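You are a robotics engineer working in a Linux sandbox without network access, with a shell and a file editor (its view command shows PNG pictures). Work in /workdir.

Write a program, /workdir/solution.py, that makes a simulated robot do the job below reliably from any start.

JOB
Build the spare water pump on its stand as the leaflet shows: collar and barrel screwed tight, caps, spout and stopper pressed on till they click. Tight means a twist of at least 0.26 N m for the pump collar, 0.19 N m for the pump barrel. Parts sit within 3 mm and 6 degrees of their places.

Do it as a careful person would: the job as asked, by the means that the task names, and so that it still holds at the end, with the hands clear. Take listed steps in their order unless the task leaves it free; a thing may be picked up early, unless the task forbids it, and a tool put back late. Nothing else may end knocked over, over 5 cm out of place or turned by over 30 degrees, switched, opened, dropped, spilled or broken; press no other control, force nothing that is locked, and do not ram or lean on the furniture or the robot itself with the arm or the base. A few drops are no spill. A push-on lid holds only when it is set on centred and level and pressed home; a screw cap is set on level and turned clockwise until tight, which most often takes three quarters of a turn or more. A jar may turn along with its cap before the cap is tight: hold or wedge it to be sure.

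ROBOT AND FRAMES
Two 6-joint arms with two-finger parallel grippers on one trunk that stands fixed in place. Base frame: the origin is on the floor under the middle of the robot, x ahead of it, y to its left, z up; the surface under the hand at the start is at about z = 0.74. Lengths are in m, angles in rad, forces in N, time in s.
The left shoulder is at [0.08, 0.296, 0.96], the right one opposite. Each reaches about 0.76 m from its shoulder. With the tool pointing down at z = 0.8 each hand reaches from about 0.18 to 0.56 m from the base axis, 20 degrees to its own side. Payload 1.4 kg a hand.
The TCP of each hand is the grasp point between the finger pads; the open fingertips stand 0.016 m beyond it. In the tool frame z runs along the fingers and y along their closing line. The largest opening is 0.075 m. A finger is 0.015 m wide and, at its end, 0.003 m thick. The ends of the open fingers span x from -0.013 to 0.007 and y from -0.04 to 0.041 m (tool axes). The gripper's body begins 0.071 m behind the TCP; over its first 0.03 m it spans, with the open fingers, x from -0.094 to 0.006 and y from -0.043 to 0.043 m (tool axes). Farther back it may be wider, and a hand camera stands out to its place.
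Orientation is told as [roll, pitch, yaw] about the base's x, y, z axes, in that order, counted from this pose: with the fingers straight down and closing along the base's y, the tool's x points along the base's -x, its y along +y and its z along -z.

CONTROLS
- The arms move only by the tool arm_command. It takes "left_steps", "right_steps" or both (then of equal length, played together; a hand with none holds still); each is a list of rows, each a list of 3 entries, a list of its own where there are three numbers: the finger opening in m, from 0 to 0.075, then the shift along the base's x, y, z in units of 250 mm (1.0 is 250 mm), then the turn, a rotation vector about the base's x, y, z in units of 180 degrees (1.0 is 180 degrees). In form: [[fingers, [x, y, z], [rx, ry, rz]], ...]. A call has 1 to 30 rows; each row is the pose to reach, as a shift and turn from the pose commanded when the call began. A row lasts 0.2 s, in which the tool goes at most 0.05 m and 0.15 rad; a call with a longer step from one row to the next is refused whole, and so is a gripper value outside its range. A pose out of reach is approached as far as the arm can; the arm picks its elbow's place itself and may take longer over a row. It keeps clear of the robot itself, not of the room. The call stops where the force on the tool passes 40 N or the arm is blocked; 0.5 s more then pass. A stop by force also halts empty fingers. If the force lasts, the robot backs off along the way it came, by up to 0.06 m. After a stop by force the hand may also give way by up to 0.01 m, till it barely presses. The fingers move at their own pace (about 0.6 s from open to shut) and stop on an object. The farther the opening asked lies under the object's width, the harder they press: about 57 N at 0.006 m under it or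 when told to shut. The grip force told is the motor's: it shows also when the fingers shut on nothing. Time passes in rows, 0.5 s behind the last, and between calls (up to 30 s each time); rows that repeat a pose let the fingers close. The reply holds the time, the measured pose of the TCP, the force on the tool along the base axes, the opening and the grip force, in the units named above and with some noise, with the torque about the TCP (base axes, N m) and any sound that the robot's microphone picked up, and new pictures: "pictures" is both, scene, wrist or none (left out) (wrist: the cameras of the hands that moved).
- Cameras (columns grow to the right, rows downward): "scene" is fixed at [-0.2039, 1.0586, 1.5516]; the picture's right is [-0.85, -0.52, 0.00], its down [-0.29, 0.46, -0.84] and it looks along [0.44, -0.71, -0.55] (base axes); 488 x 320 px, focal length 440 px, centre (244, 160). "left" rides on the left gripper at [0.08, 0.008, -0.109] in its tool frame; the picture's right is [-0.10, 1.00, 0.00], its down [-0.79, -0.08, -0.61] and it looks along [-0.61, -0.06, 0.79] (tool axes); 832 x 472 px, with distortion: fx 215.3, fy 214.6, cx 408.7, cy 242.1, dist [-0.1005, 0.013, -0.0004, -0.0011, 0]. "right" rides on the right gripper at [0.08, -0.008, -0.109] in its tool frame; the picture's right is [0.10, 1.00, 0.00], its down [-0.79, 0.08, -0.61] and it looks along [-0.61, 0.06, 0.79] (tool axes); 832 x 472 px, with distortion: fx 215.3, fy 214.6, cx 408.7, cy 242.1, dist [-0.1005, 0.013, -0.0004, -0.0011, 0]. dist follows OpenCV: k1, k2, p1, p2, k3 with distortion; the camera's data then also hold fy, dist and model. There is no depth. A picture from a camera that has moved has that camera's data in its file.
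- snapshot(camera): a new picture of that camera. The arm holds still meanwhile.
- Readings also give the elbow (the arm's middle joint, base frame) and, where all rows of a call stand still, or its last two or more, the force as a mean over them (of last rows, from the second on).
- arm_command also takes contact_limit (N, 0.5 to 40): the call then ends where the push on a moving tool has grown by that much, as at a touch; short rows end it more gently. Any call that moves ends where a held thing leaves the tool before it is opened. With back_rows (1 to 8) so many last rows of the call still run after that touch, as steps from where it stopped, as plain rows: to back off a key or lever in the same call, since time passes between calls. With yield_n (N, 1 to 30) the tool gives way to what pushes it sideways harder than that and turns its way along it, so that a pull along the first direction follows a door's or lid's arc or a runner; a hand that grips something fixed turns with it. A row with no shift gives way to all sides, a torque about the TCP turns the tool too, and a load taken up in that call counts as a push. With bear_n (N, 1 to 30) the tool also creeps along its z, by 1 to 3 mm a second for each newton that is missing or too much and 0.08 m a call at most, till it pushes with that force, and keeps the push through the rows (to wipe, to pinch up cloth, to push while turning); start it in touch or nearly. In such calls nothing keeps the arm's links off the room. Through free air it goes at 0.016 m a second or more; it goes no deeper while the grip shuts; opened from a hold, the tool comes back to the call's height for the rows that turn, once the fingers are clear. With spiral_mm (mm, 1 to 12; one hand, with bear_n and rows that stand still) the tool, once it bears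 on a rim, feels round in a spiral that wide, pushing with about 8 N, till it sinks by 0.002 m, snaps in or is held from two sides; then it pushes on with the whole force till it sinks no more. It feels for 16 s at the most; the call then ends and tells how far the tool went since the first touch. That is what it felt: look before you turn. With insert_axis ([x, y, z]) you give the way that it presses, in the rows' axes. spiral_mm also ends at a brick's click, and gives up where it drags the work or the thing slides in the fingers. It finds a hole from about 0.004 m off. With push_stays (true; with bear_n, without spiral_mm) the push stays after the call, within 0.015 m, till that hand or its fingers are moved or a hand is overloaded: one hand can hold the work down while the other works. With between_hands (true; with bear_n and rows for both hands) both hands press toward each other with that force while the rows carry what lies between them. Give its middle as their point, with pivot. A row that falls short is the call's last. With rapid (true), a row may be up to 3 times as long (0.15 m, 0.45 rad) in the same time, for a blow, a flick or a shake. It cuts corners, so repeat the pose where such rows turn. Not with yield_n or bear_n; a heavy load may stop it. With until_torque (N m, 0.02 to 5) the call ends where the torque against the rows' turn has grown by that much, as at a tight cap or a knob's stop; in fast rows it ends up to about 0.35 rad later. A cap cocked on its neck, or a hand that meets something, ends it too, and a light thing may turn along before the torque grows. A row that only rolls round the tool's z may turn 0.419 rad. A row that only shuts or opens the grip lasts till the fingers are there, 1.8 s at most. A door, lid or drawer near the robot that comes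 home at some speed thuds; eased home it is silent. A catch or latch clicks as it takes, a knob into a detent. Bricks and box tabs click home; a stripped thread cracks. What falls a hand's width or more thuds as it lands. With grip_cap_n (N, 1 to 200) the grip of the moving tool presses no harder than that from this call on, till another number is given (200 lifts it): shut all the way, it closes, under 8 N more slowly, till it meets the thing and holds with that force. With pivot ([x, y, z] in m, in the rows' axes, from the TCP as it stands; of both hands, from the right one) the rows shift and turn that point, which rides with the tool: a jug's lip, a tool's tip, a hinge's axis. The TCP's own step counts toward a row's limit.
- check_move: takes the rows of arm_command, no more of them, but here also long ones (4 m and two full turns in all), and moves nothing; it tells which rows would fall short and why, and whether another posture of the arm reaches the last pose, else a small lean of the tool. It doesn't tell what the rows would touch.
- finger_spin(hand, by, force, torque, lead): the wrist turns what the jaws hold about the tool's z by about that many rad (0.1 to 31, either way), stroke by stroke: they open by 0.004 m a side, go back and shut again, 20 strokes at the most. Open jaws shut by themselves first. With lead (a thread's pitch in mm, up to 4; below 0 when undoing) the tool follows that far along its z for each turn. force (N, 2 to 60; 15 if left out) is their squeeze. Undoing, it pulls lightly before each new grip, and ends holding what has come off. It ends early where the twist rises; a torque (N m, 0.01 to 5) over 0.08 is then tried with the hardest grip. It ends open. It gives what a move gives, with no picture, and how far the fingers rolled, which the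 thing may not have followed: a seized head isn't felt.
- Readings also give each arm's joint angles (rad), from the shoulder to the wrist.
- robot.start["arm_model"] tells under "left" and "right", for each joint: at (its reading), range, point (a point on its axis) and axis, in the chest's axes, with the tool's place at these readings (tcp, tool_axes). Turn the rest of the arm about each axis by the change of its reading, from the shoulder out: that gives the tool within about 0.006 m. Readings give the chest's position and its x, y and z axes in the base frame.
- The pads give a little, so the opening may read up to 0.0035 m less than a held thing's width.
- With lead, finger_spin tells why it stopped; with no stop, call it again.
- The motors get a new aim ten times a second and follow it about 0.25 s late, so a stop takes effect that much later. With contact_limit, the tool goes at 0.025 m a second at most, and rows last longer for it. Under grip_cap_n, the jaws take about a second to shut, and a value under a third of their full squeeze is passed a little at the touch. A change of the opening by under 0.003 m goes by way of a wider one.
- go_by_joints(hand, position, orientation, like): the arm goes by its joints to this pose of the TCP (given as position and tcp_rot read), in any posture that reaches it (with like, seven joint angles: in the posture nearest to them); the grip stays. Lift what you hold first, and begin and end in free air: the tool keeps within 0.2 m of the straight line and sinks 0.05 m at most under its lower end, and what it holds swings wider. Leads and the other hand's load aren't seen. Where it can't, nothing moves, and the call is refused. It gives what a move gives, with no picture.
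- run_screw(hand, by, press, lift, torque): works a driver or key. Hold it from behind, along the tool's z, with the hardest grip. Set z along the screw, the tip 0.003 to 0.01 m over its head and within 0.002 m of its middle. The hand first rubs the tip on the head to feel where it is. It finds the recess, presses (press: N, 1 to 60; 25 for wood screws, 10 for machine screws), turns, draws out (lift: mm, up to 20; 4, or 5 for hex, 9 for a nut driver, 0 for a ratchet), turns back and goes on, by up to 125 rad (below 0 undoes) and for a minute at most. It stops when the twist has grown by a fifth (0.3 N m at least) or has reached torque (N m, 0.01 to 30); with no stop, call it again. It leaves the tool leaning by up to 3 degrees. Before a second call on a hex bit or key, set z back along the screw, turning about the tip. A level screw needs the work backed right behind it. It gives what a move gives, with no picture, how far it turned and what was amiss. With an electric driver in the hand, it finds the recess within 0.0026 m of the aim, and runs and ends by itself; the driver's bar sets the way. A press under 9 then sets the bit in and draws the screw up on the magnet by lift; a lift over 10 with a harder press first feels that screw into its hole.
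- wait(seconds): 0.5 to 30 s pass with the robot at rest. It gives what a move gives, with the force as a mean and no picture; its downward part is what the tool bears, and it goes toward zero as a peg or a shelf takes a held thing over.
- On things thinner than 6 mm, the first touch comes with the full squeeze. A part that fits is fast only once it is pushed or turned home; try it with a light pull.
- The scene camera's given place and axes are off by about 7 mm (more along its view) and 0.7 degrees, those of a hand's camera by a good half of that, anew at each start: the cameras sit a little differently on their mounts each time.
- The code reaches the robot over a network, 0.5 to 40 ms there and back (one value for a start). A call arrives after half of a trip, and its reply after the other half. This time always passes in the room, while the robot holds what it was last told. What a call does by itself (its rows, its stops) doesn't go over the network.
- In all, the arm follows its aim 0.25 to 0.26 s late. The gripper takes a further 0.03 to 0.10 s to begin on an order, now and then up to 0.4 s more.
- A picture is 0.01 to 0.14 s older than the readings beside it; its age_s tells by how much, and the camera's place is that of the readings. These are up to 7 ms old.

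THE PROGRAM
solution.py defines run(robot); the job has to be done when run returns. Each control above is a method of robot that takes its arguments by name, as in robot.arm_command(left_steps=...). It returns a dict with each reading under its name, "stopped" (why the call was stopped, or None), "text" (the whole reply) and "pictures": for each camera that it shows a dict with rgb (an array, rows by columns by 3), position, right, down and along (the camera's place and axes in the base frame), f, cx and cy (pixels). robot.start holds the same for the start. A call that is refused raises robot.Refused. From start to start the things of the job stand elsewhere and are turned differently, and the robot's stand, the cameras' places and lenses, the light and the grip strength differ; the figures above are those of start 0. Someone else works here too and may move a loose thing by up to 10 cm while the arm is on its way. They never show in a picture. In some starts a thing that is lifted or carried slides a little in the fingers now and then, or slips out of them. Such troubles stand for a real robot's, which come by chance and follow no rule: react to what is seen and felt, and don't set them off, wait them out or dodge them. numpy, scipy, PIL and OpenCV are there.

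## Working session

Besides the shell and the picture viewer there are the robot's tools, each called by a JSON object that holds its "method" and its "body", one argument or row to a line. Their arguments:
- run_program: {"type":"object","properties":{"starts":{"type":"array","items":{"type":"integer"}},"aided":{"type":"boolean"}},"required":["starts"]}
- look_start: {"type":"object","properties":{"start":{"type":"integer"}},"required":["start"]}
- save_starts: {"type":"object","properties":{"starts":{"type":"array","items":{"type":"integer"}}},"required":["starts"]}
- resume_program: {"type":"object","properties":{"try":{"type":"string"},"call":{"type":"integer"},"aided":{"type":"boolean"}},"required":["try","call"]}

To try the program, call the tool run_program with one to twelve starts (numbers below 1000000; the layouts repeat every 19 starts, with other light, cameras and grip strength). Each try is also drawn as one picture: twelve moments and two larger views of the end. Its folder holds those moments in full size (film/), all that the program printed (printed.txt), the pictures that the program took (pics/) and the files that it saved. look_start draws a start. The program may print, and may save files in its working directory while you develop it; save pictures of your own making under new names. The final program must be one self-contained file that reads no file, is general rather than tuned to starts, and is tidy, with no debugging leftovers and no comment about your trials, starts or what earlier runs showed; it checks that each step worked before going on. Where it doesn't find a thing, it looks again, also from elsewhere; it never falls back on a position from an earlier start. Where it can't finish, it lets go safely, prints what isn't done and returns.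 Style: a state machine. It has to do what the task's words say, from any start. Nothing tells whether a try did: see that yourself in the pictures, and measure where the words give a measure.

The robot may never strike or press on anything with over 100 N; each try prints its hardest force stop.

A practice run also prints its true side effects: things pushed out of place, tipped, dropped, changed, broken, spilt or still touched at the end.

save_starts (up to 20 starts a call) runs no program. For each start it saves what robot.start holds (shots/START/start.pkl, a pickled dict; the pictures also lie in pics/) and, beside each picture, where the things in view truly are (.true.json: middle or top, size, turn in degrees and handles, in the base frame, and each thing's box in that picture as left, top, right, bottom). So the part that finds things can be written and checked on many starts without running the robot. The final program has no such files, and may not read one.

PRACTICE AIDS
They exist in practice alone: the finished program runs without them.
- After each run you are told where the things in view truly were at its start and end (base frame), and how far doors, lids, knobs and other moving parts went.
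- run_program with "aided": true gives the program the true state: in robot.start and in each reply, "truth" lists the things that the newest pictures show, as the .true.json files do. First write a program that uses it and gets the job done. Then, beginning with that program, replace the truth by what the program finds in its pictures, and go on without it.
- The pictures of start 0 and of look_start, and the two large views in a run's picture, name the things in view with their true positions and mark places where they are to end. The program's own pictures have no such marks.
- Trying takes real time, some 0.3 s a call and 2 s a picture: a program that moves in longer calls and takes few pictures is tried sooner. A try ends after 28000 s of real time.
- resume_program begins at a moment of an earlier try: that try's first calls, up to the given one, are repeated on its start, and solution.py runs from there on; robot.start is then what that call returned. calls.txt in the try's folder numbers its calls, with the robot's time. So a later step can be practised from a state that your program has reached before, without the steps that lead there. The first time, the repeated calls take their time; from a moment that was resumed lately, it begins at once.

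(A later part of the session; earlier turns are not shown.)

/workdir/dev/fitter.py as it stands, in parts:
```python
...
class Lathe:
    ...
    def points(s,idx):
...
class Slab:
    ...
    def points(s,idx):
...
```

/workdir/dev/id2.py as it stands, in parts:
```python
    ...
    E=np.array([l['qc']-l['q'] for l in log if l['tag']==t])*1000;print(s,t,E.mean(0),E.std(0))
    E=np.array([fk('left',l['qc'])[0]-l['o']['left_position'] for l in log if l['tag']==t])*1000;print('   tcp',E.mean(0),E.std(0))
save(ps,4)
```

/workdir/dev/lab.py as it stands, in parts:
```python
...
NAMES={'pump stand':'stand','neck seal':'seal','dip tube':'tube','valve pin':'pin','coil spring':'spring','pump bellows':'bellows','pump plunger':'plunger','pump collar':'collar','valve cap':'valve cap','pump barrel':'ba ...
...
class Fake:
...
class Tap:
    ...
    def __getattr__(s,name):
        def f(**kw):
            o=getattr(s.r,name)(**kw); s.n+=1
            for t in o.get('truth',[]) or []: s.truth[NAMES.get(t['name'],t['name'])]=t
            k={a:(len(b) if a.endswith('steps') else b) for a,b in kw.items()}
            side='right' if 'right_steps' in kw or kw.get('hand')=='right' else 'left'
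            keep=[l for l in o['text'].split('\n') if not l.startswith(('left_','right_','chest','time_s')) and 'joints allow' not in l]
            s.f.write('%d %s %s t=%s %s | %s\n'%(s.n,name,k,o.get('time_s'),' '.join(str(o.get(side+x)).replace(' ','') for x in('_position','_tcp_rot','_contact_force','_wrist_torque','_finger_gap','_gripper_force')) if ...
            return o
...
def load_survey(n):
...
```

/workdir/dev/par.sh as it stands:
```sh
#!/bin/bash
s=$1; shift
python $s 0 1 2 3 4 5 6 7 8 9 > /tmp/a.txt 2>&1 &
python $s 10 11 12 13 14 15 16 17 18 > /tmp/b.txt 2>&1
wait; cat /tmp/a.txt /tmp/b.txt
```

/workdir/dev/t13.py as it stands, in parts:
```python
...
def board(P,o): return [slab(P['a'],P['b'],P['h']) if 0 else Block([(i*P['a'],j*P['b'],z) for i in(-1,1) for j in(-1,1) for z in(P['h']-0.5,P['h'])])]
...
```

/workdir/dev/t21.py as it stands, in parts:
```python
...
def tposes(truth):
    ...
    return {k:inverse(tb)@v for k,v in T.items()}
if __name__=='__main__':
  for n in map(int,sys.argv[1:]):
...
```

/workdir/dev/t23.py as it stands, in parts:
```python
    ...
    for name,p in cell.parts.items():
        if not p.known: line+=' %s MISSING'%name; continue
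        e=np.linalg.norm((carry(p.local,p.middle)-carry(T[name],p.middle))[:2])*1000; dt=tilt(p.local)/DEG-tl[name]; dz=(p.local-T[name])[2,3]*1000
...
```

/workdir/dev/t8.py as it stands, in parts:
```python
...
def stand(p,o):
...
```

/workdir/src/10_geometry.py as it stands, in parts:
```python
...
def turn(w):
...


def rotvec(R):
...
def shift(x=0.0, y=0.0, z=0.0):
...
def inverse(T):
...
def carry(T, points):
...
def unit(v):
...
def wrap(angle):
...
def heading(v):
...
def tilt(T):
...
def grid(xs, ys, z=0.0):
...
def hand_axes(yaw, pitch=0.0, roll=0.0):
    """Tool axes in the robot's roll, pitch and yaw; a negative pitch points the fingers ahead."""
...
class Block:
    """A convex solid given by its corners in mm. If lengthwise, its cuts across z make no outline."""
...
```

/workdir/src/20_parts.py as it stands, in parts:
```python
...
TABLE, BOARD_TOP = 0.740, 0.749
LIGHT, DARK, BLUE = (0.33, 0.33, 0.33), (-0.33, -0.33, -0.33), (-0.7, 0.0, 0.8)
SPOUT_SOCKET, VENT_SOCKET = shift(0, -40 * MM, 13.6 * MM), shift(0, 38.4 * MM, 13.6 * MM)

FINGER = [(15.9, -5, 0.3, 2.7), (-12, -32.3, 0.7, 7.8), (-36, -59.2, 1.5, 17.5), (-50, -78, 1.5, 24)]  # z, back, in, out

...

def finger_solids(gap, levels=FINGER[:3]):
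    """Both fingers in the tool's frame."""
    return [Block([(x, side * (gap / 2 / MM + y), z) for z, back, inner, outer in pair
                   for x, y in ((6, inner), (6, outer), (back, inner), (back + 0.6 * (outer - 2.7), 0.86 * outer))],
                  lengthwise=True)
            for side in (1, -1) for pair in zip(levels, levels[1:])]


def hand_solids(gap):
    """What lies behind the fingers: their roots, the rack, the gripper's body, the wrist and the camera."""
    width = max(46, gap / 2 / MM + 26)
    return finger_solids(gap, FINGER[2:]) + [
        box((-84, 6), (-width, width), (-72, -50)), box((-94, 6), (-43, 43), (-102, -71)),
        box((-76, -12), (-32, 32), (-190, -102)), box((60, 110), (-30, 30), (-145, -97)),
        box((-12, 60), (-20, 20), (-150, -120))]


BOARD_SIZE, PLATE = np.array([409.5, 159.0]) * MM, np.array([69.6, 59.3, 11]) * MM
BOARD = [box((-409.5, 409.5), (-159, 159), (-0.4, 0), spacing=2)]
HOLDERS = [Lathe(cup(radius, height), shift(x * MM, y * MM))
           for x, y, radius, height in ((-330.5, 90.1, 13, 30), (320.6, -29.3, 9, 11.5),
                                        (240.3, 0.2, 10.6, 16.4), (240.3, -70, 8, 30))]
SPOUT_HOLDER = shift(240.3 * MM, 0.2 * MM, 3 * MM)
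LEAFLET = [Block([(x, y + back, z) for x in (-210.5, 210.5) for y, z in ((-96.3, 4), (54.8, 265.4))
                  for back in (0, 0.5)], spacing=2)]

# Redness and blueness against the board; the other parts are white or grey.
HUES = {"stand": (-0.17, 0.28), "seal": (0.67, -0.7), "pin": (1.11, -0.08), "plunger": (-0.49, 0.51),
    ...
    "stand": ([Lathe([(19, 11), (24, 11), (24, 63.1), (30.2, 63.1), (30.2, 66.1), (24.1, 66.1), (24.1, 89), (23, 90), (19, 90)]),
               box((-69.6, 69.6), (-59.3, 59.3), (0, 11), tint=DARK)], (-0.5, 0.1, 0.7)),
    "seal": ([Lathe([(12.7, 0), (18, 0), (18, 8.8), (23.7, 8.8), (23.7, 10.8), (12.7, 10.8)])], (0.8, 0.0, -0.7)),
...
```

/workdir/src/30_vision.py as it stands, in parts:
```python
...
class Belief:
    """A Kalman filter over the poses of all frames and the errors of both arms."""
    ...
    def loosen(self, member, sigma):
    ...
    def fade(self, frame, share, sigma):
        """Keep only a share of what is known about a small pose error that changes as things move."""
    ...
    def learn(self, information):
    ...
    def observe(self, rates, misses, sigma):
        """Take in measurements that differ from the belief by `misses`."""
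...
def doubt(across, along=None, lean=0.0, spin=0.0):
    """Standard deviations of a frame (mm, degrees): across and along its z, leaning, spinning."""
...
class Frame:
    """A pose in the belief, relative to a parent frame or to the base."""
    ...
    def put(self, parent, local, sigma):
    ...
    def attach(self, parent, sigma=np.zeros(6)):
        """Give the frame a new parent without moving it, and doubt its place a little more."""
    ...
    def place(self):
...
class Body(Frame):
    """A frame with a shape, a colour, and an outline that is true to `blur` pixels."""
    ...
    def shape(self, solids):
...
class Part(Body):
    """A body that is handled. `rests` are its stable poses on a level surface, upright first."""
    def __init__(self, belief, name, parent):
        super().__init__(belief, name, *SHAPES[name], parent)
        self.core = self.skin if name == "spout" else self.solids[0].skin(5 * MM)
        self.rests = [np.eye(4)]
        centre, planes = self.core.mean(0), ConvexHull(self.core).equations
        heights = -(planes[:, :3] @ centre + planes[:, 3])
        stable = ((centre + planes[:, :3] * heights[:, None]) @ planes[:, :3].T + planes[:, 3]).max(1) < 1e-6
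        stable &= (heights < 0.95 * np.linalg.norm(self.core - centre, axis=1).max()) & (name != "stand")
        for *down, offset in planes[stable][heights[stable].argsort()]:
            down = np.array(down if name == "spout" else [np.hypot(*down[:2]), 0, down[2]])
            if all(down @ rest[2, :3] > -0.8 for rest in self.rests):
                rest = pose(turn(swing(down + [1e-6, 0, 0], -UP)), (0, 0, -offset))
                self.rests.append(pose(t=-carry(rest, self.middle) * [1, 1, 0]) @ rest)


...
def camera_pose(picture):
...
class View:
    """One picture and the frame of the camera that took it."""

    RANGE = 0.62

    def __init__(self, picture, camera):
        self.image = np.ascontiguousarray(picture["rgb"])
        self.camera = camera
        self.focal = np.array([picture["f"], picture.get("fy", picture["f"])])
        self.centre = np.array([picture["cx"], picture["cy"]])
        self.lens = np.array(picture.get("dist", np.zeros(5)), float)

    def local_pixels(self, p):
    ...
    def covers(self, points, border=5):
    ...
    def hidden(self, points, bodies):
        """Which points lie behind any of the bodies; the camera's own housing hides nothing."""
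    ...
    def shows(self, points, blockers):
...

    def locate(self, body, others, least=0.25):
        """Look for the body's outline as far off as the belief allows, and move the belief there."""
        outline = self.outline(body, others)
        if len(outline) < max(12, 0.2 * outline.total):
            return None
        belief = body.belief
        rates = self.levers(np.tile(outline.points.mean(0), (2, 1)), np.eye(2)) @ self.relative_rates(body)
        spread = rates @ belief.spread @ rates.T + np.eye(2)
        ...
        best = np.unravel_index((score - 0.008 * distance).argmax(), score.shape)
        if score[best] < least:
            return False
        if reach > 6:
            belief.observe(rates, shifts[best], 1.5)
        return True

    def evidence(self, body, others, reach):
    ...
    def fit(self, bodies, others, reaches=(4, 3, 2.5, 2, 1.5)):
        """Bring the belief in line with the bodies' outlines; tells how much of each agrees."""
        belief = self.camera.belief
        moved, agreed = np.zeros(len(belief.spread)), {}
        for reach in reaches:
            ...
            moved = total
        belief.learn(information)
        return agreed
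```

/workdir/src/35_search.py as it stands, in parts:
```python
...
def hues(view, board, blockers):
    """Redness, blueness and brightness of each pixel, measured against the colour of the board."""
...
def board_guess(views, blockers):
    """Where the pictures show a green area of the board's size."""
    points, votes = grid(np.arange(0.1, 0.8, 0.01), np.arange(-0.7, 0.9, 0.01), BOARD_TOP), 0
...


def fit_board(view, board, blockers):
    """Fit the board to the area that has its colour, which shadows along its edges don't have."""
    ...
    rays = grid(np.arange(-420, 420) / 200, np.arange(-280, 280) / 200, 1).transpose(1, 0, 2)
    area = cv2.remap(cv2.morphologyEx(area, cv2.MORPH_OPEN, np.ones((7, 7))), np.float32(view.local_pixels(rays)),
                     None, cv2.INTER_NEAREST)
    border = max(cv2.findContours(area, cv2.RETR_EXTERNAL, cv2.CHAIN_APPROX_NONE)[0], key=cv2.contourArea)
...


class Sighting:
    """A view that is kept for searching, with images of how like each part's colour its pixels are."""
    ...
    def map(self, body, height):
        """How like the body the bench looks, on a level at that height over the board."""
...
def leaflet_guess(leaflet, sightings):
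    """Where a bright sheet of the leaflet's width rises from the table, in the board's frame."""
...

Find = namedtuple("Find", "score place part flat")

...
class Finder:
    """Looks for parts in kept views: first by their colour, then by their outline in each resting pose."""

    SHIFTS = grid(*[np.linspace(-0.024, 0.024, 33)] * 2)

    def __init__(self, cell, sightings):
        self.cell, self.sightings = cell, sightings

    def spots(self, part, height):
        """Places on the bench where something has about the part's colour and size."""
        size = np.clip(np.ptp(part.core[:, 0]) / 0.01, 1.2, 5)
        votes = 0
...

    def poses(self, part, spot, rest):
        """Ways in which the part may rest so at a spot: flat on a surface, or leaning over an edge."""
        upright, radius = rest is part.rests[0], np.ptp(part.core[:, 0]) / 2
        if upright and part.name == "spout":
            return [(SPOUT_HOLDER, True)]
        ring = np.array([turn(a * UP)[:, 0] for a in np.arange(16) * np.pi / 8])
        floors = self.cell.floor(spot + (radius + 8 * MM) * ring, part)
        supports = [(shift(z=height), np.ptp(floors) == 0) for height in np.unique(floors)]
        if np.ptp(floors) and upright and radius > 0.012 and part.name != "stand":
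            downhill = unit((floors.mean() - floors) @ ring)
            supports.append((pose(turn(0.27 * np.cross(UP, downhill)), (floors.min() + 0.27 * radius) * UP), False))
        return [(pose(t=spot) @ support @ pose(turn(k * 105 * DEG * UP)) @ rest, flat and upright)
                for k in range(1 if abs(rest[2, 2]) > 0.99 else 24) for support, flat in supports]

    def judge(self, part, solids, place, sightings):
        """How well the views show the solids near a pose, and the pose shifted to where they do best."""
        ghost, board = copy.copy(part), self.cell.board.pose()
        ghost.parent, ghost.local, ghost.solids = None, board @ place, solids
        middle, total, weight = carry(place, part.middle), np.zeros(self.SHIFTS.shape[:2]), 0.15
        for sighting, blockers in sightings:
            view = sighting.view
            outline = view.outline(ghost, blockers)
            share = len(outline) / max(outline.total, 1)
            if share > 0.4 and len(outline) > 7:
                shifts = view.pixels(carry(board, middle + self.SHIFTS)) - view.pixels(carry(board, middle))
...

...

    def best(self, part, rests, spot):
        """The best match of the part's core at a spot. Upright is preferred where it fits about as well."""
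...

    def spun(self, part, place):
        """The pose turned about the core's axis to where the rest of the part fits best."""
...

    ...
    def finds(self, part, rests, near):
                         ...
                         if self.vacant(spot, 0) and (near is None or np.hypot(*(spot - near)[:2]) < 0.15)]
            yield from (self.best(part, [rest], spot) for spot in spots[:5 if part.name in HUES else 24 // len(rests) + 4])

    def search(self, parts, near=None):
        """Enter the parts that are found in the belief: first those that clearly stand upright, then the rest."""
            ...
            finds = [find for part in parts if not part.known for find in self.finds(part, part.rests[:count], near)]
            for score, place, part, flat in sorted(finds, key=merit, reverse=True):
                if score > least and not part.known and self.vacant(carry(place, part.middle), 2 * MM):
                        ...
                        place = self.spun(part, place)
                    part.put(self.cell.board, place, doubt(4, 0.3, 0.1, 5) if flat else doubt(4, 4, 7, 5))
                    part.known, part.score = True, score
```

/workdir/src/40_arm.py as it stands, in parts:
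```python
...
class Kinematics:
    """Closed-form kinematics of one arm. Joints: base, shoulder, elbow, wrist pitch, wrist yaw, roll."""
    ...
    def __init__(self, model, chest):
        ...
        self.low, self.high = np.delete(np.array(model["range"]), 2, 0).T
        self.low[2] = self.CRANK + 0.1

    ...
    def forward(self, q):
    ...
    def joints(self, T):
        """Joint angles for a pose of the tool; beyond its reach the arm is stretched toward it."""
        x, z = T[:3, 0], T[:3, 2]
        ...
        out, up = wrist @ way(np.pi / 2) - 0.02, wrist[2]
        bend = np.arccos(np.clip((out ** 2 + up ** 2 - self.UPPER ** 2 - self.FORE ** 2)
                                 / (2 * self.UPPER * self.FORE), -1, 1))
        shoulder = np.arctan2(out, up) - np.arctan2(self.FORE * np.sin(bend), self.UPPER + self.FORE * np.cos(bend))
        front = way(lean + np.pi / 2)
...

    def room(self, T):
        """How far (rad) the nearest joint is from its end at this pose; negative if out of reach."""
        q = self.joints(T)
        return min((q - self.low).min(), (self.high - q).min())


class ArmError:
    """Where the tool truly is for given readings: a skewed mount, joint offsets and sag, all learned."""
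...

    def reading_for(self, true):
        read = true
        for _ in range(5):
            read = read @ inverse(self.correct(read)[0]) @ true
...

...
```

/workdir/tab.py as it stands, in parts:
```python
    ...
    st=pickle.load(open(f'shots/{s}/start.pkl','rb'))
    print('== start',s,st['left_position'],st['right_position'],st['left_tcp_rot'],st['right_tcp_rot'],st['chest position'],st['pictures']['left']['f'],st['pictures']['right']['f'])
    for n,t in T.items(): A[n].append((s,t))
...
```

```bash
cd /workdir; python - <<'E'
p='src/20_parts.py'; s=open(p).read()
a=s.index('LEAFLET = ['); b=s.index('# Redness and blueness')
s=s[:a]+'''LEAFLET = [Block([(x, y, z) for x in (-210.5, 210.5) for y, z in ((-96.3, 4), (54.8, 265.4), (96.3, 4))], spacing=2.5)]

'''+s[b:]
s=s.replace("def finger_solids(gap, levels=FINGER[:3]):","@functools.lru_cache(64)\ndef finger_solids(gap, levels=FINGER[:3]):").replace("def hand_solids(gap):","@functools.lru_cache(64)\ndef hand_solids(gap):")
s=s.replace("FINGER = [(15.9, -5, 0.3, 2.7), (-12, -32.3, 0.7, 7.8), (-36, -59.2, 1.5, 17.5), (-50, -78, 1.5, 24)]  # z, back, in, out","# A finger's cuts across the tool's z: z, back edge, inner face, outer face.\nFINGER = ((15.9, -5, 0.3, 2.7), (-12, -32.3, 0.7, 7.8), (-36, -59.2, 1.5, 17.5), (-50, -78, 1.5, 24))")
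s=s.replace("(0, 11), tint=DARK)","(0, 11), tint=DARK, spacing=1.5)")
s+='''

class Step(namedtuple("Step", "name joint host seat mouth grip width early")):
    """One step of the leaflet. Heights are those of the part's foot over the stand's foot.

    The part goes onto its `host`, touches the pump first at `mouth` and ends at `seat`. The pads take it
    `grip` over its foot, where it is `width` wide, and let it go `early` over its seat."""


STEPS = {name: Step(name, joint, host, *np.array(sizes) * MM) for name, joint, host, *sizes in (
    ("stand", "stood", None, 0, 0, 78, 48.2, 0),
    ("seal", "laid", "stand", 82, 90, 12, 47.4, 4),
    ("collar", "screwed", "stand", 77, 93, 15, 57, 6),
    ("tube", "laid", "collar", 27, 96.4, 82, 21.2, 0),
    ("pin", "laid", "tube", 101, 110.5, 15, 13, 3),
    ("valve cap", "pressed", "tube", 101, 119, 17, 26.8, 0),
    ("spring", "laid", "valve cap", 97, 124, 29, 32.6, 0),
    ("bellows", "laid", "collar", 97, 131.3, 31, 40.2, 0),
    ("plunger", "laid", "bellows", 130, 136.7, 31, 33.6, 0),
    ("barrel", "screwed", "collar", 97, 170, 41, 55.2, 6),
    ("push cap", "pressed", "plunger", 160, 170, 9, 43, 0),
    ("spout", "pressed", "collar", 98, 110.6, 41, 10.2, 0),
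    ("stopper", "pressed", "collar", 102, 110.6, 18, 13.6, 0))}
SOCKETS = {"spout": SPOUT_SOCKET, "stopper": VENT_SOCKET}
PITCH = 3 * MM
'''
open(p,'w').write(s)

p='src/40_arm.py'; s=open(p).read()
s=s.replace("self.low[2] = self.CRANK + 0.1","self.low[2] = self.CRANK + 0.3")
s=s.replace('''        bend = np.arccos(np.clip((out ** 2 + up ** 2 - self.UPPER ** 2 - self.FORE ** 2)
                                 / (2 * self.UPPER * self.FORE), -1, 1))
''','''        cosine = max((out ** 2 + up ** 2 - self.UPPER ** 2 - self.FORE ** 2) / (2 * self.UPPER * self.FORE), -1)
        bend = np.arccos(cosine) if cosine < 1 else 4 * (1 - cosine)
''').replace('"""Joint angles for a pose of the tool; beyond its reach the arm is stretched toward it."""','"""Joint angles for a pose of the tool; beyond its reach the elbow bends the wrong way."""')
s=s.replace('''    def room(self, T):
        """How far (rad) the nearest joint is from its end at this pose; negative if out of reach."""
        q = self.joints(T)
''','''    def room(self, q):
        """How far the nearest joint is from its end; negative if it is past it."""
''')
s=s.replace('''    def reading_for(self, true):
        read = true
        for _ in range(5):''','''    def reading_for(self, true, rounds=5):
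        read = true
        for _ in range(rounds):''')
open(p,'w').write(s)
p='src/35_search.py'; s=open(p).read()
s=s.replace("else doubt(4, 4, 7, 5))","else doubt(5, 6, 8, 5))")
open(p,'w').write(s)
E
cat > src/50_hand.py <<'E'


class Setback(Exception):
    """A move or a step didn't go as planned."""


class Arm:
    """One arm: its frames in the belief, and its moves. Goals are true poses of the tool, aims are as read."""

    OPEN = 0.075
    SHAKE = np.array([0.006, 0.02, -0.02, 0.018, 0.016, 0.012])

    def __init__(self, cell, side):
        start = cell.robot.start
        self.cell, self.side, self.opening, self.held = cell, side, self.OPEN, None
        self.kinematics = Kinematics(start["arm_model"][side], start["chest position"])
        self.error = ArmError(cell.belief, self.kinematics)
        self.tool, self.read = Frame(cell.belief, self.error), np.eye(4)
        self.fingers = Body(cell.belief, "fingers", finger_solids(self.OPEN), DARK, self.tool)
        self.hand = Body(cell.belief, "hand", hand_solids(self.OPEN), DARK, self.tool)
        self.note(start)
        self.aim, self.lag = self.read, np.zeros(6)
        self.mount = inverse(self.read) @ camera_pose(start["pictures"][side])
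        self.camera = Frame(cell.belief, self.tool, self.mount, doubt(3, 3, 0.35, 0.35))

    def note(self, reply):
        roll, pitch, yaw = reply[self.side + "_tcp_rot"]
        self.moved_to(pose(hand_axes(yaw, pitch, roll), reply[self.side + "_position"]))
        self.gap, self.force = reply[self.side + "_finger_gap"], np.array(reply[self.side + "_contact_force"])
        self.fingers.shape(finger_solids(round(self.gap, 4)))
        self.hand.shape(hand_solids(round(self.gap, 3)))

    def moved_to(self, read):
        change = inverse(self.read) @ read
        moved = np.linalg.norm(change[:3, 3]) / 0.1 + np.linalg.norm(rotvec(change[:3, :3])) / 0.5
        self.read = read
        self.error.note(read)
        if moved > 0.01:
            self.cell.belief.fade(self.tool, np.exp(-moved), doubt(0.6, 0.6, 0.1, 0.15))

    def pose(self):
        return self.tool.pose()

    def reading_for(self, goal):
        return self.error.reading_for(goal @ inverse(self.tool.local))

    def ahead(self, read):
        """The aim at which the soft arm comes to rest at a reading."""
        return pose(turn(self.lag[3:]) @ read[:3, :3], read[:3, 3] + self.lag[:3])

    def aim_for(self, goal):
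        return self.ahead(self.reading_for(goal))

    def call(self, aims, **options):
        """Send the arm through some aims. Tells why it ended short, if it did."""
        rows = [[self.opening, list((T[:3, 3] - self.aim[:3, 3]) / 0.25),
                 list(rotvec(T[:3, :3] @ self.aim[:3, :3].T) / np.pi)] for T in aims]
        reply = self.cell.note(self.cell.robot.arm_command(**{self.side + "_steps": rows}, **options))
        stop = reply["stopped"] or ("out of reach" if "out of reach" in reply["text"] else None)
        self.aim = self.read if stop else aims[-1]
        if self.held and self.gap < STEPS[self.held.name].width - 6 * MM:
            part = self.held
            self.cell.lose(part)
            raise Setback(f"the {part.name} slipped out of the fingers")
        return stop

    @staticmethod
    def line(start, end, stride=0.048, twist=0.145):
        step, spin = end[:3, 3] - start[:3, 3], rotvec(end[:3, :3] @ start[:3, :3].T)
        count = int(max(np.linalg.norm(step) / stride, np.linalg.norm(spin) / twist)) + 1
        return [pose(turn(spin * k / count) @ start[:3, :3], start[:3, 3] + step * k / count)
                for k in range(1, count + 1)]

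    def follow(self, aims, **options):
        """Like call, for any number of aims at any distance."""
        aims = [T for a, b in zip([self.aim] + aims, aims) for T in self.line(a, b)]
        while aims:
            turned = np.cumsum([np.linalg.norm(rotvec(a[:3, :3].T @ b[:3, :3])) for a, b in zip([self.aim] + aims, aims)])
            count = min(30, int((turned < 3.1).sum()))
            stop, aims = self.call(aims[:count], **options), aims[count:]
            if stop:
                return stop
        return None

    def go(self, aims):
        stop = self.follow(aims)
        if stop:
            raise Setback(f"the {self.side} arm was stopped: {stop}")

    def straight(self, goal, stride=0.012):
        self.go(self.line(self.aim, self.aim_for(goal), stride))

    def shaken(self, aims, strengths):
        """Aims with all joints rocking about them, so that friction can't hold the joints back."""
        rows = []
        for k, (aim, strength) in enumerate(zip(aims, strengths)):
            signs = np.array([(-1) ** ((k + 1) // 2)] + 5 * [(-1) ** (k // 2)])
            rows.append(self.kinematics.forward(self.kinematics.joints(aim) + strength * self.SHAKE * signs))
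        return rows

    def settle(self, goal, within=0.6 * MM, tries=2):
        """Come to rest at a goal in free air, learning how far the arm stays behind its aim."""
        wanted = self.reading_for(goal)
        for _ in range(tries):
            aim = self.ahead(wanted)
            self.go(self.line(self.aim, aim, 0.012)[:-1] + self.shaken([aim] * 12, np.linspace(1.05, 0.15, 12)) + [aim])
            lag = np.r_[aim[:3, 3] - self.read[:3, 3], rotvec(aim[:3, :3] @ self.read[:3, :3].T)]
            self.lag = np.clip(self.lag + 0.7 * (lag - self.lag), *np.outer([-1, 1], [0.015] * 3 + [0.05] * 3))
            if np.linalg.norm((wanted - self.read)[:3, 3] * [1, 1, 0.4]) < within:
                return True
        return False

    def glide(self, goal, strength=0.75, rows=8):
        """Go a short way in touch with things, rocking slightly."""
        aims = self.line(self.aim, self.aim_for(goal), 0.002)
        aims += aims[-1:] * max(2, rows - len(aims))
        self.go(self.shaken(aims, [strength] * len(aims)) + aims[-1:])

    def relax(self):
        """Stop pressing on whatever the hand touches."""
        self.go(self.line(self.aim, self.ahead(self.read), 0.006))

    def grip(self, opening, **options):
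        self.opening = min(opening, self.OPEN)
        self.call([self.aim] * 3, **options)

    def look(self):
        return self.view(self.cell.note(self.cell.robot.snapshot(camera=self.side)))

    def view(self, reply):
        picture = reply["pictures"][self.side]
        self.moved_to(camera_pose(picture) @ inverse(self.mount))
        return View(picture, self.camera)


class Cell:
    """The two arms and all that is known about the bench."""

    def __init__(self, robot):
        self.robot, self.belief, self.clicks = robot, Belief(), 0
        self.arms = [Arm(self, side) for side in ("left", "right")]
        self.board = Body(self.belief, "board", BOARD, DARK, blur=0.25)
        self.holders = Body(self.belief, "holders", HOLDERS, LIGHT, self.board, blur=0.4)
        self.leaflet = Body(self.belief, "leaflet", LEAFLET, LIGHT, self.board, blur=2)
        self.parts = {name: Part(self.belief, name, self.board) for name in STEPS}
        self.stand, self.readings = self.parts["stand"], {}
        self.note(robot.start)

    def note(self, reply):
        self.clicks += "snap" in reply["text"]
        if "left_position" in reply or "right_position" in reply:
            self.readings = {**self.readings, **reply, "pictures": None, "text": ""}
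            for arm in self.arms:
                arm.note(self.readings)
        return reply

    def other(self, arm):
        return self.arms[arm is self.arms[0]]

    def loose(self):
        return [part for part in self.parts.values() if part.known and part.parent is self.board]

    def pump(self):
        """The stand and what is on it."""
        return [part for part in self.parts.values() if self.stand.known and self.stand in (part, part.parent)]

    def things(self):
        return [body for body in (self.leaflet, self.holders, *self.parts.values())
                if body.known and (self.stand.known or body.parent is not self.stand)]

    def hands(self):
        return [body for arm in self.arms for body in (arm.fingers, arm.hand)]

    def floor(self, points, part=None):
        """The height of what lies under points, all in the board's frame: table, board or the stand's plate."""
        heights = np.where((abs(points[..., :2]) < BOARD_SIZE).all(-1), 0, TABLE - BOARD_TOP)
        if self.stand.known and part is not self.stand:
            local = carry(inverse(self.stand.pose()) @ self.board.pose(), points)
            heights[(abs(local[..., :2]) < PLATE[:2]).all(-1)] = PLATE[2]
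        return heights

    def lose(self, part):
        """Forget where a part is; its frame keeps the place where it was last."""
        part.attach(self.board)
        part.known = False
        for arm in self.arms:
            arm.held = None if arm.held is part else arm.held

    def sighting(self, view):
        colours = hues(view, self.board, self.hands() + self.pump())
        return [Sighting(view, self.board, self.hands(), colours)] if colours else []

    def study(self, arm, view, focus=(), count=6):
        """Fit the fingers, the bodies in focus and the largest others. Tells how well each shows, if at all."""
        blockers, eye = self.things() + self.hands(), view.camera.place()
        others = sorted((body for body in self.things() if body not in (*focus, self.leaflet)
                         and view.covers(carry(body.pose(), body.middle))),
                        key=lambda body: np.linalg.norm(body.place() - eye) / min(body.size, 0.05))
        shown = {}
        for body in (arm.fingers, *others[:2], *focus, *others[2:]):
            if body in focus or len(shown) <= count:
                score = view.locate(body, blockers)
                shown.update({} if score is None else {body: score})
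        view.fit([body for body, score in shown.items() if score > View.LEAST], blockers)
        return shown

    def see(self, arm, focus=()):
        """Take a picture and learn from it. Loose parts that aren't where they were are looked for nearby."""
        view = arm.look()
        shown = self.study(arm, view, focus)
        for part in self.loose():
            family = self.pump() if part is self.stand else [part]
            if part in shown and max(shown.get(body, 0) for body in family) < View.LEAST and (
                    part in focus or view.clear(part, self.things() + self.hands())):
                self.lose(part)
                Finder(self, self.sighting(view)).search([part], part.local[:3, 3])
                print(f"The {part.name} was not at its place" + ("; found it again." if part.known else "."))
                if part.known:
                    shown.update(self.study(arm, view, [part], 0))
        return shown

    def take_stock(self, shots):
        """Find everything from scratch in pictures that are kept with their arms and readings."""
        def replay():
            for arm, readings, reply in shots:
                self.note(readings)
                yield arm, arm.view(reply)
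            self.note(now)

        now, sightings = self.readings, []
        for arm, view in replay():
            self.study(arm, view)
            fit_board(view, self.board, self.hands())
            sightings += self.sighting(view)
        self.leaflet.put(self.board, leaflet_guess(self.leaflet, sightings), doubt(12, 0.3, 0.1, 3))
        self.leaflet.known = self.holders.known = True
        Finder(self, sightings).search(self.parts.values())
        for arm in self.arms:
            self.belief.loosen(arm.error, 0.2 * ArmError.SIGMA)
            self.belief.loosen(arm.camera, doubt(0.5, 0.5, 0.1, 0.1))
        for arm, view in replay():
            self.study(arm, view, count=14)
            view.fit([self.leaflet], self.things() + self.hands(), (10, 7, 5, 4, 3, 2))
E
python - <<'E'
p='/workdir/src/30_vision.py'; s=open(p).read()
s=s.replace("    RANGE = 0.62\n","    RANGE, LEAST = 0.62, 0.22\n")
s=s.replace('''    def locate(self, body, others, least=0.25):
        """Look for the body's outline as far off as the belief allows, and move the belief there."""
''','''    def clear(self, body, others):
        """Whether the body is near, well inside the picture and hardly hidden."""
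        outline, sight = self.outline(body, others), carry(inverse(self.camera.pose()), body.place())
        return len(outline) > 0.7 * outline.total and np.linalg.norm(sight) < min(0.36, 1.6 * sight[2])

    def locate(self, body, others):
        """Move the belief to the body's outline, if that is where the belief allows; tells how well it shows."""
''')
s=s.replace('''        if score[best] < least:
            return False
        if reach > 6:
            belief.observe(rates, shifts[best], 1.5)
        return True
''','''        if score[best] > self.LEAST and reach > 6:
            belief.observe(rates, shifts[best], 1.5)
        return score[best]
''')
s=s.replace('''        belief = self.camera.belief
        moved, agreed''','''        belief = self.camera.belief
        moved, agreed''').replace("        belief.learn(information)\n        return agreed","        belief.learn(information)\n        return agreed")
open(p,'w').write(s)
E
cat > dev/t25.py <<'E'
from lab import *
from t21 import tposes
def stock(n):
    start,log,truth=load_survey(n)
    cell=Cell(Fake(start)); A={a.side:a for a in cell.arms}
    cell.board.put(None,board_guess([a.view(start) for a in cell.arms],[cell.hands()]*2),doubt(40,1,0.05,5))
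    shots=[(a,cell.readings,start) for a in cell.arms]
    for side,rd,pic in log: cell.note(rd); shots.append((A[side],cell.readings,{'pictures':{side:pic}}))
    cell.take_stock(shots)
    return cell,shots,truth
if __name__=='__main__':
  for n in map(int,sys.argv[1:]):
    t1=time.time(); cell,shots,truth=stock(n); T=tposes(truth)
    tl={NAMES.get(t['name']):t.get('tilt',0) for t in truth}
    # align gauge
    names=[k for k,p in cell.parts.items() if p.known and not tl[k]]
    a=np.array([cell.parts[k].local[:2,3] for k in names]); b=np.array([T[k][:2,3] for k in names])
    M=cv2.estimateAffinePartial2D(a*1000,b*1000,method=cv2.LMEDS)[0]; sc=np.hypot(*M[:,0]); E=dict(zip(names,np.linalg.norm(a*1000@M[:,:2].T+M[:,2]-b*1000,axis=1)))
    D=inverse(T['leaflet'])@cell.leaflet.local
    line='%d scale %.3f med %.1f leaf %s %.0f'%(n,sc,np.median(list(E.values())),np.round(D[:2,3]*1000),heading(D[:,0])/DEG)
    for name,p in cell.parts.items():
        if not p.known: line+=' %s MISSING'%name; continue
        e=E.get(name,0); dt=tilt(p.local)/DEG-tl[name]; dz=(p.local-T[name])[2,3]*1000
        sp=0 if len(p.solids)==1 else wrap(heading(p.local[:,0])-heading(T[name][:,0]))/DEG
        if name=='stand': sp=(sp+90)%180-90
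        if e>2.5 or abs(dt)>3 or abs(sp)>3 or abs(dz)>2 and not tl[name]: line+=' [%s e%.0f dz%.0f tilt %.0f/%d spin %.0f]'%(name,e,dz,tilt(p.local)/DEG,tl[name],sp)
    t2=time.time()-t1; low=[]
    for A,rd,rep in shots:
        cell.note(rd); v=A.view(rep); sh=cell.study(A,v,count=14)
        low+=[(b.name,round(float(s),2)) for b,s in sh.items() if s<0.33 and v.clear(b,cell.things()+cell.hands())]
    print(line,'low',low,'t %.1f'%t2,flush=True)
E
cd dev; ./par.sh t25.py
```

```text
0 scale 0.993 med 0.2 leaf [0. 0.] -0 low [] t 8.7
1 scale 0.993 med 0.4 leaf [3. 0.] -1 [stand e0 dz0 tilt 0/0 spin 4] low [('fingers', 0.32), ('holders', 0.21)] t 8.4
2 scale 0.993 med 0.5 leaf [-22.   0.] 0 [stopper e1 dz-0 tilt 6/0 spin 0] low [('fingers', 0.31), ('holders', 0.2)] t 6.9
3 scale 0.995 med 0.2 leaf [1. 0.] -0 [stopper e2 dz-0 tilt 6/0 spin 0] low [('holders', 0.28)] t 8.2
4 scale 0.993 med 0.3 leaf [1. 1.] 0 [bellows e4 dz-7 tilt 1/0 spin 0] low [('holders', 0.27)] t 9.3
5 scale 0.994 med 0.3 leaf [-3. -2.] 0 [pin e2 dz-2 tilt 5/0 spin 0] low [] t 8.6
6 scale 0.994 med 0.6 leaf [0. 1.] 0 [seal e1 dz-2 tilt 6/0 spin 0] low [] t 9.8
7 scale 0.994 med 0.4 leaf [-16.   4.] -1 [stopper e2 dz-0 tilt 5/0 spin 0] low [] t 8.5
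8 scale 0.994 med 0.3 leaf [2. 5.] -1 low [('fingers', 0.31), ('holders', 0.25)] t 8.4
9 scale 0.994 med 0.8 leaf [3. 1.] -0 [collar e1 dz-3 tilt 0/0 spin -0] [tube e8 dz-8 tilt 0/0 spin 0] [bellows e0 dz2 tilt 2/0 spin 0] low [] t 8.8
10 scale 0.994 med 0.5 leaf [-0. -0.] -1 [spring e0 dz2 tilt 0/20 spin 0] low [('holders', 0.27)] t 9.1
11 scale 0.994 med 0.3 leaf [1. 1.] -0 low [] t 8.2
12 scale 0.996 med 0.5 leaf [-2.  1.] -0 low [('fingers', 0.29)] t 8.8
13 scale 0.992 med 0.4 leaf [-0.  2.] 0 [stopper e2 dz0 tilt 6/0 spin 0] low [('holders', 0.31)] t 8.0
14 scale 0.996 med 0.6 leaf [-0. -2.] 0 [spring e7 dz-4 tilt 5/0 spin 0] [push cap e0 dz-1 tilt 4/0 spin 0] low [('fingers', 0.29)] t 10.6
15 scale 0.995 med 0.3 leaf [1. 1.] -0 [tube e1 dz-2 tilt 1/0 spin 0] low [] t 8.9
16 scale 0.994 med 0.6 leaf [3. 0.] -1 [stopper e1 dz1 tilt 6/0 spin 0] low [('holders', 0.27)] t 11.6
17 scale 0.996 med 0.6 leaf [ 3. -1.] -0 [push cap e1 dz0 tilt 3/0 spin 0] low [('holders', 0.24)] t 10.2
18 scale 0.992 med 0.5 leaf [-6. -1.] -0 [barrel e0 dz2 tilt 0/11 spin 0] low [('holders', 0.29)] t 8.1
```

```bash
cd /workdir; python - <<'E'
p='src/35_search.py'; s=open(p).read()
a=s.index('    def poses(self'); b=s.index('    def judge(')
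s=s[:a]+'''    def poses(self, part, spot, rest):
        """Ways in which the part may rest so at a spot: flat on a surface, or leaning over an edge."""
        if rest is part.rests[0] and part.name == "spout":
            return [SPOUT_HOLDER]
        floors = self.cell.floor(spot + (part.radius + 10 * MM) * self.RING, part)
        supports = [shift(z=height) for height in np.unique(floors)]
        if np.ptp(floors) and rest is part.rests[0] and part.radius > 0.012 and part.name != "stand":
            across = np.cross(UP, unit((floors.mean() - floors) @ self.RING))
            supports += [pose(turn(lean * across), (floors.min() + lean * part.radius) * UP)
                         for lean in np.ptp(floors) / part.radius * np.array([0.6, 0.85])]
        return [pose(t=spot) @ support @ pose(turn(k * 105 * DEG * UP)) @ rest
                for k in range(1 if abs(rest[2, 2]) > 0.99 else 24) for support in supports]

    def stands(self, part, place):
        """Whether a part could stand upright so, neither sunk into an edge nor afloat."""
        def gaps(radius):
            ring = carry(place, radius * self.RING)
            return ring[:, 2] - self.cell.floor(ring, part)

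        if part.name in ("spout", "stand") or tilt(place) < DEG:
            return part.name in ("spout", "stand") or gaps(part.radius - 3 * MM).min() > -MM and gaps(3 * MM).min() < MM
        return gaps(5 * MM).max() > 2 * MM and gaps(part.radius + 2 * MM)[carry(place, self.RING)[:, 2].argmax()] < 9 * MM

'''+s[b:]
a=s.index('    def best(self'); b=s.index('    def spun(')
s=s[:a]+'''    def best(self, part, rest, spot):
        """The best match of the part's core at a spot. Standing firm is preferred where it fits about as well."""
        def rated(place, witnesses):
            score, place = self.judge(part, part.solids[:None if part.name == "spout" else 1], place, witnesses)
            return Find(score - (0.07 if rest is not part.rests[0] else 0 if self.stands(part, place) else 0.15), place, part)

        witnesses, tried = self.witnesses(part, spot + carry(rest, part.middle)[2] * UP), []
        for place in self.poses(part, spot, rest):
            tried.append(rated(place, witnesses[:1]))
            if len(tried) == 7 and max(tried, key=merit).score < 0.18:
                break
        return max((rated(find.place, witnesses) if find.score > 0.15 else find for find in sorted(tried, key=merit)[-4:]),
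                   key=merit)

'''+s[b:]
s=s.replace('self.best(part, [rest], spot)','self.best(part, rest, spot)').replace('"score place part flat"','"score place part"')
s=s.replace('for score, place, part, flat in','for score, place, part in')
s=s.replace('''                    part.put(self.cell.board, place, doubt(4, 0.3, 0.1, 5) if flat else doubt(5, 6, 8, 5))
''','''                    firm = tilt(place) < DEG and part.name != "spout"
                    part.put(self.cell.board, place, doubt(4, 0.3, 0.1, 5) if firm else doubt(4, 1.5, 3, 5))
''')
s=s.replace('''    SHIFTS = grid(*[np.linspace(-0.024, 0.024, 33)] * 2)
''','''    SHIFTS = grid(*[np.linspace(-0.024, 0.024, 33)] * 2)
    RING = np.array([turn(k * np.pi / 16 * UP)[:, 0] for k in range(32)])
''')
s=s.replace("size = np.clip(np.ptp(part.core[:, 0]) / 0.01, 1.2, 5)","size = np.clip(np.ptp(part.core[:, 0]) / 0.01, 1.2, 5)")
s=s.replace('''cv2.remap(cv2.morphologyEx(area, cv2.MORPH_OPEN, np.ones((7, 7))), np.float32(view.local_pixels(rays)),
                     None, cv2.INTER_NEAREST)''','''cv2.remap(cv2.dilate(cv2.erode(area, np.ones((7, 7))), np.ones((9, 9))), np.float32(view.local_pixels(rays)),
                     None, cv2.INTER_NEAREST)''')
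open(p,'w').write(s)
p='src/30_vision.py'; s=open(p).read()
s=s.replace('''        self.rests = [np.eye(4)]
''','''        self.rests, self.radius = [np.eye(4)], self.core[self.core[:, 2] < MM, 0].max()
''')
open(p,'w').write(s)
E
cd dev; ./par.sh t25.py
```

```text
Traceback (most recent call last):
  File "/workdir/dev/t25.py", line 13, in <module>
    t1=time.time(); cell,shots,truth=stock(n); T=tposes(truth)
                                     ~~~~~^^^
  File "/workdir/dev/t25.py", line 5, in stock
    cell=Cell(Fake(start)); A={a.side:a for a in cell.arms}
  File "/workdir/src/50_hand.py", line 145, in __init__
    self.parts = {name: Part(self.belief, name, self.board) for name in STEPS}
                        ~~~~^^^^^^^^^^^^^^^^^^^^^^^^^^^^^^^
  File "/workdir/src/30_vision.py", line 125, in __init__
    self.rests, self.radius = [np.eye(4)], self.core[self.core[:, 2] < MM, 0].max()
                                           ~~~~~~~~~~~~~~~~~~~~~~~~~~~~~~~~~~~~~~^^
ValueError: zero-size array to reduction operation maximum which has no identity
Traceback (most recent call last):
  File "/workdir/dev/t25.py", line 13, in <module>
    t1=time.time(); cell,shots,truth=stock(n); T=tposes(truth)
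                                     ~~~~~^^^
  File "/workdir/dev/t25.py", line 5, in stock
    cell=Cell(Fake(start)); A={a.side:a for a in cell.arms}
  File "/workdir/src/50_hand.py", line 145, in __init__
    self.parts = {name: Part(self.belief, name, self.board) for name in STEPS}
                        ~~~~^^^^^^^^^^^^^^^^^^^^^^^^^^^^^^^
  File "/workdir/src/30_vision.py", line 125, in __init__
    self.rests, self.radius = [np.eye(4)], self.core[self.core[:, 2] < MM, 0].max()
                                           ~~~~~~~~~~~~~~~~~~~~~~~~~~~~~~~~~~~~~~^^
ValueError: zero-size array to reduction operation maximum which has no identity
```

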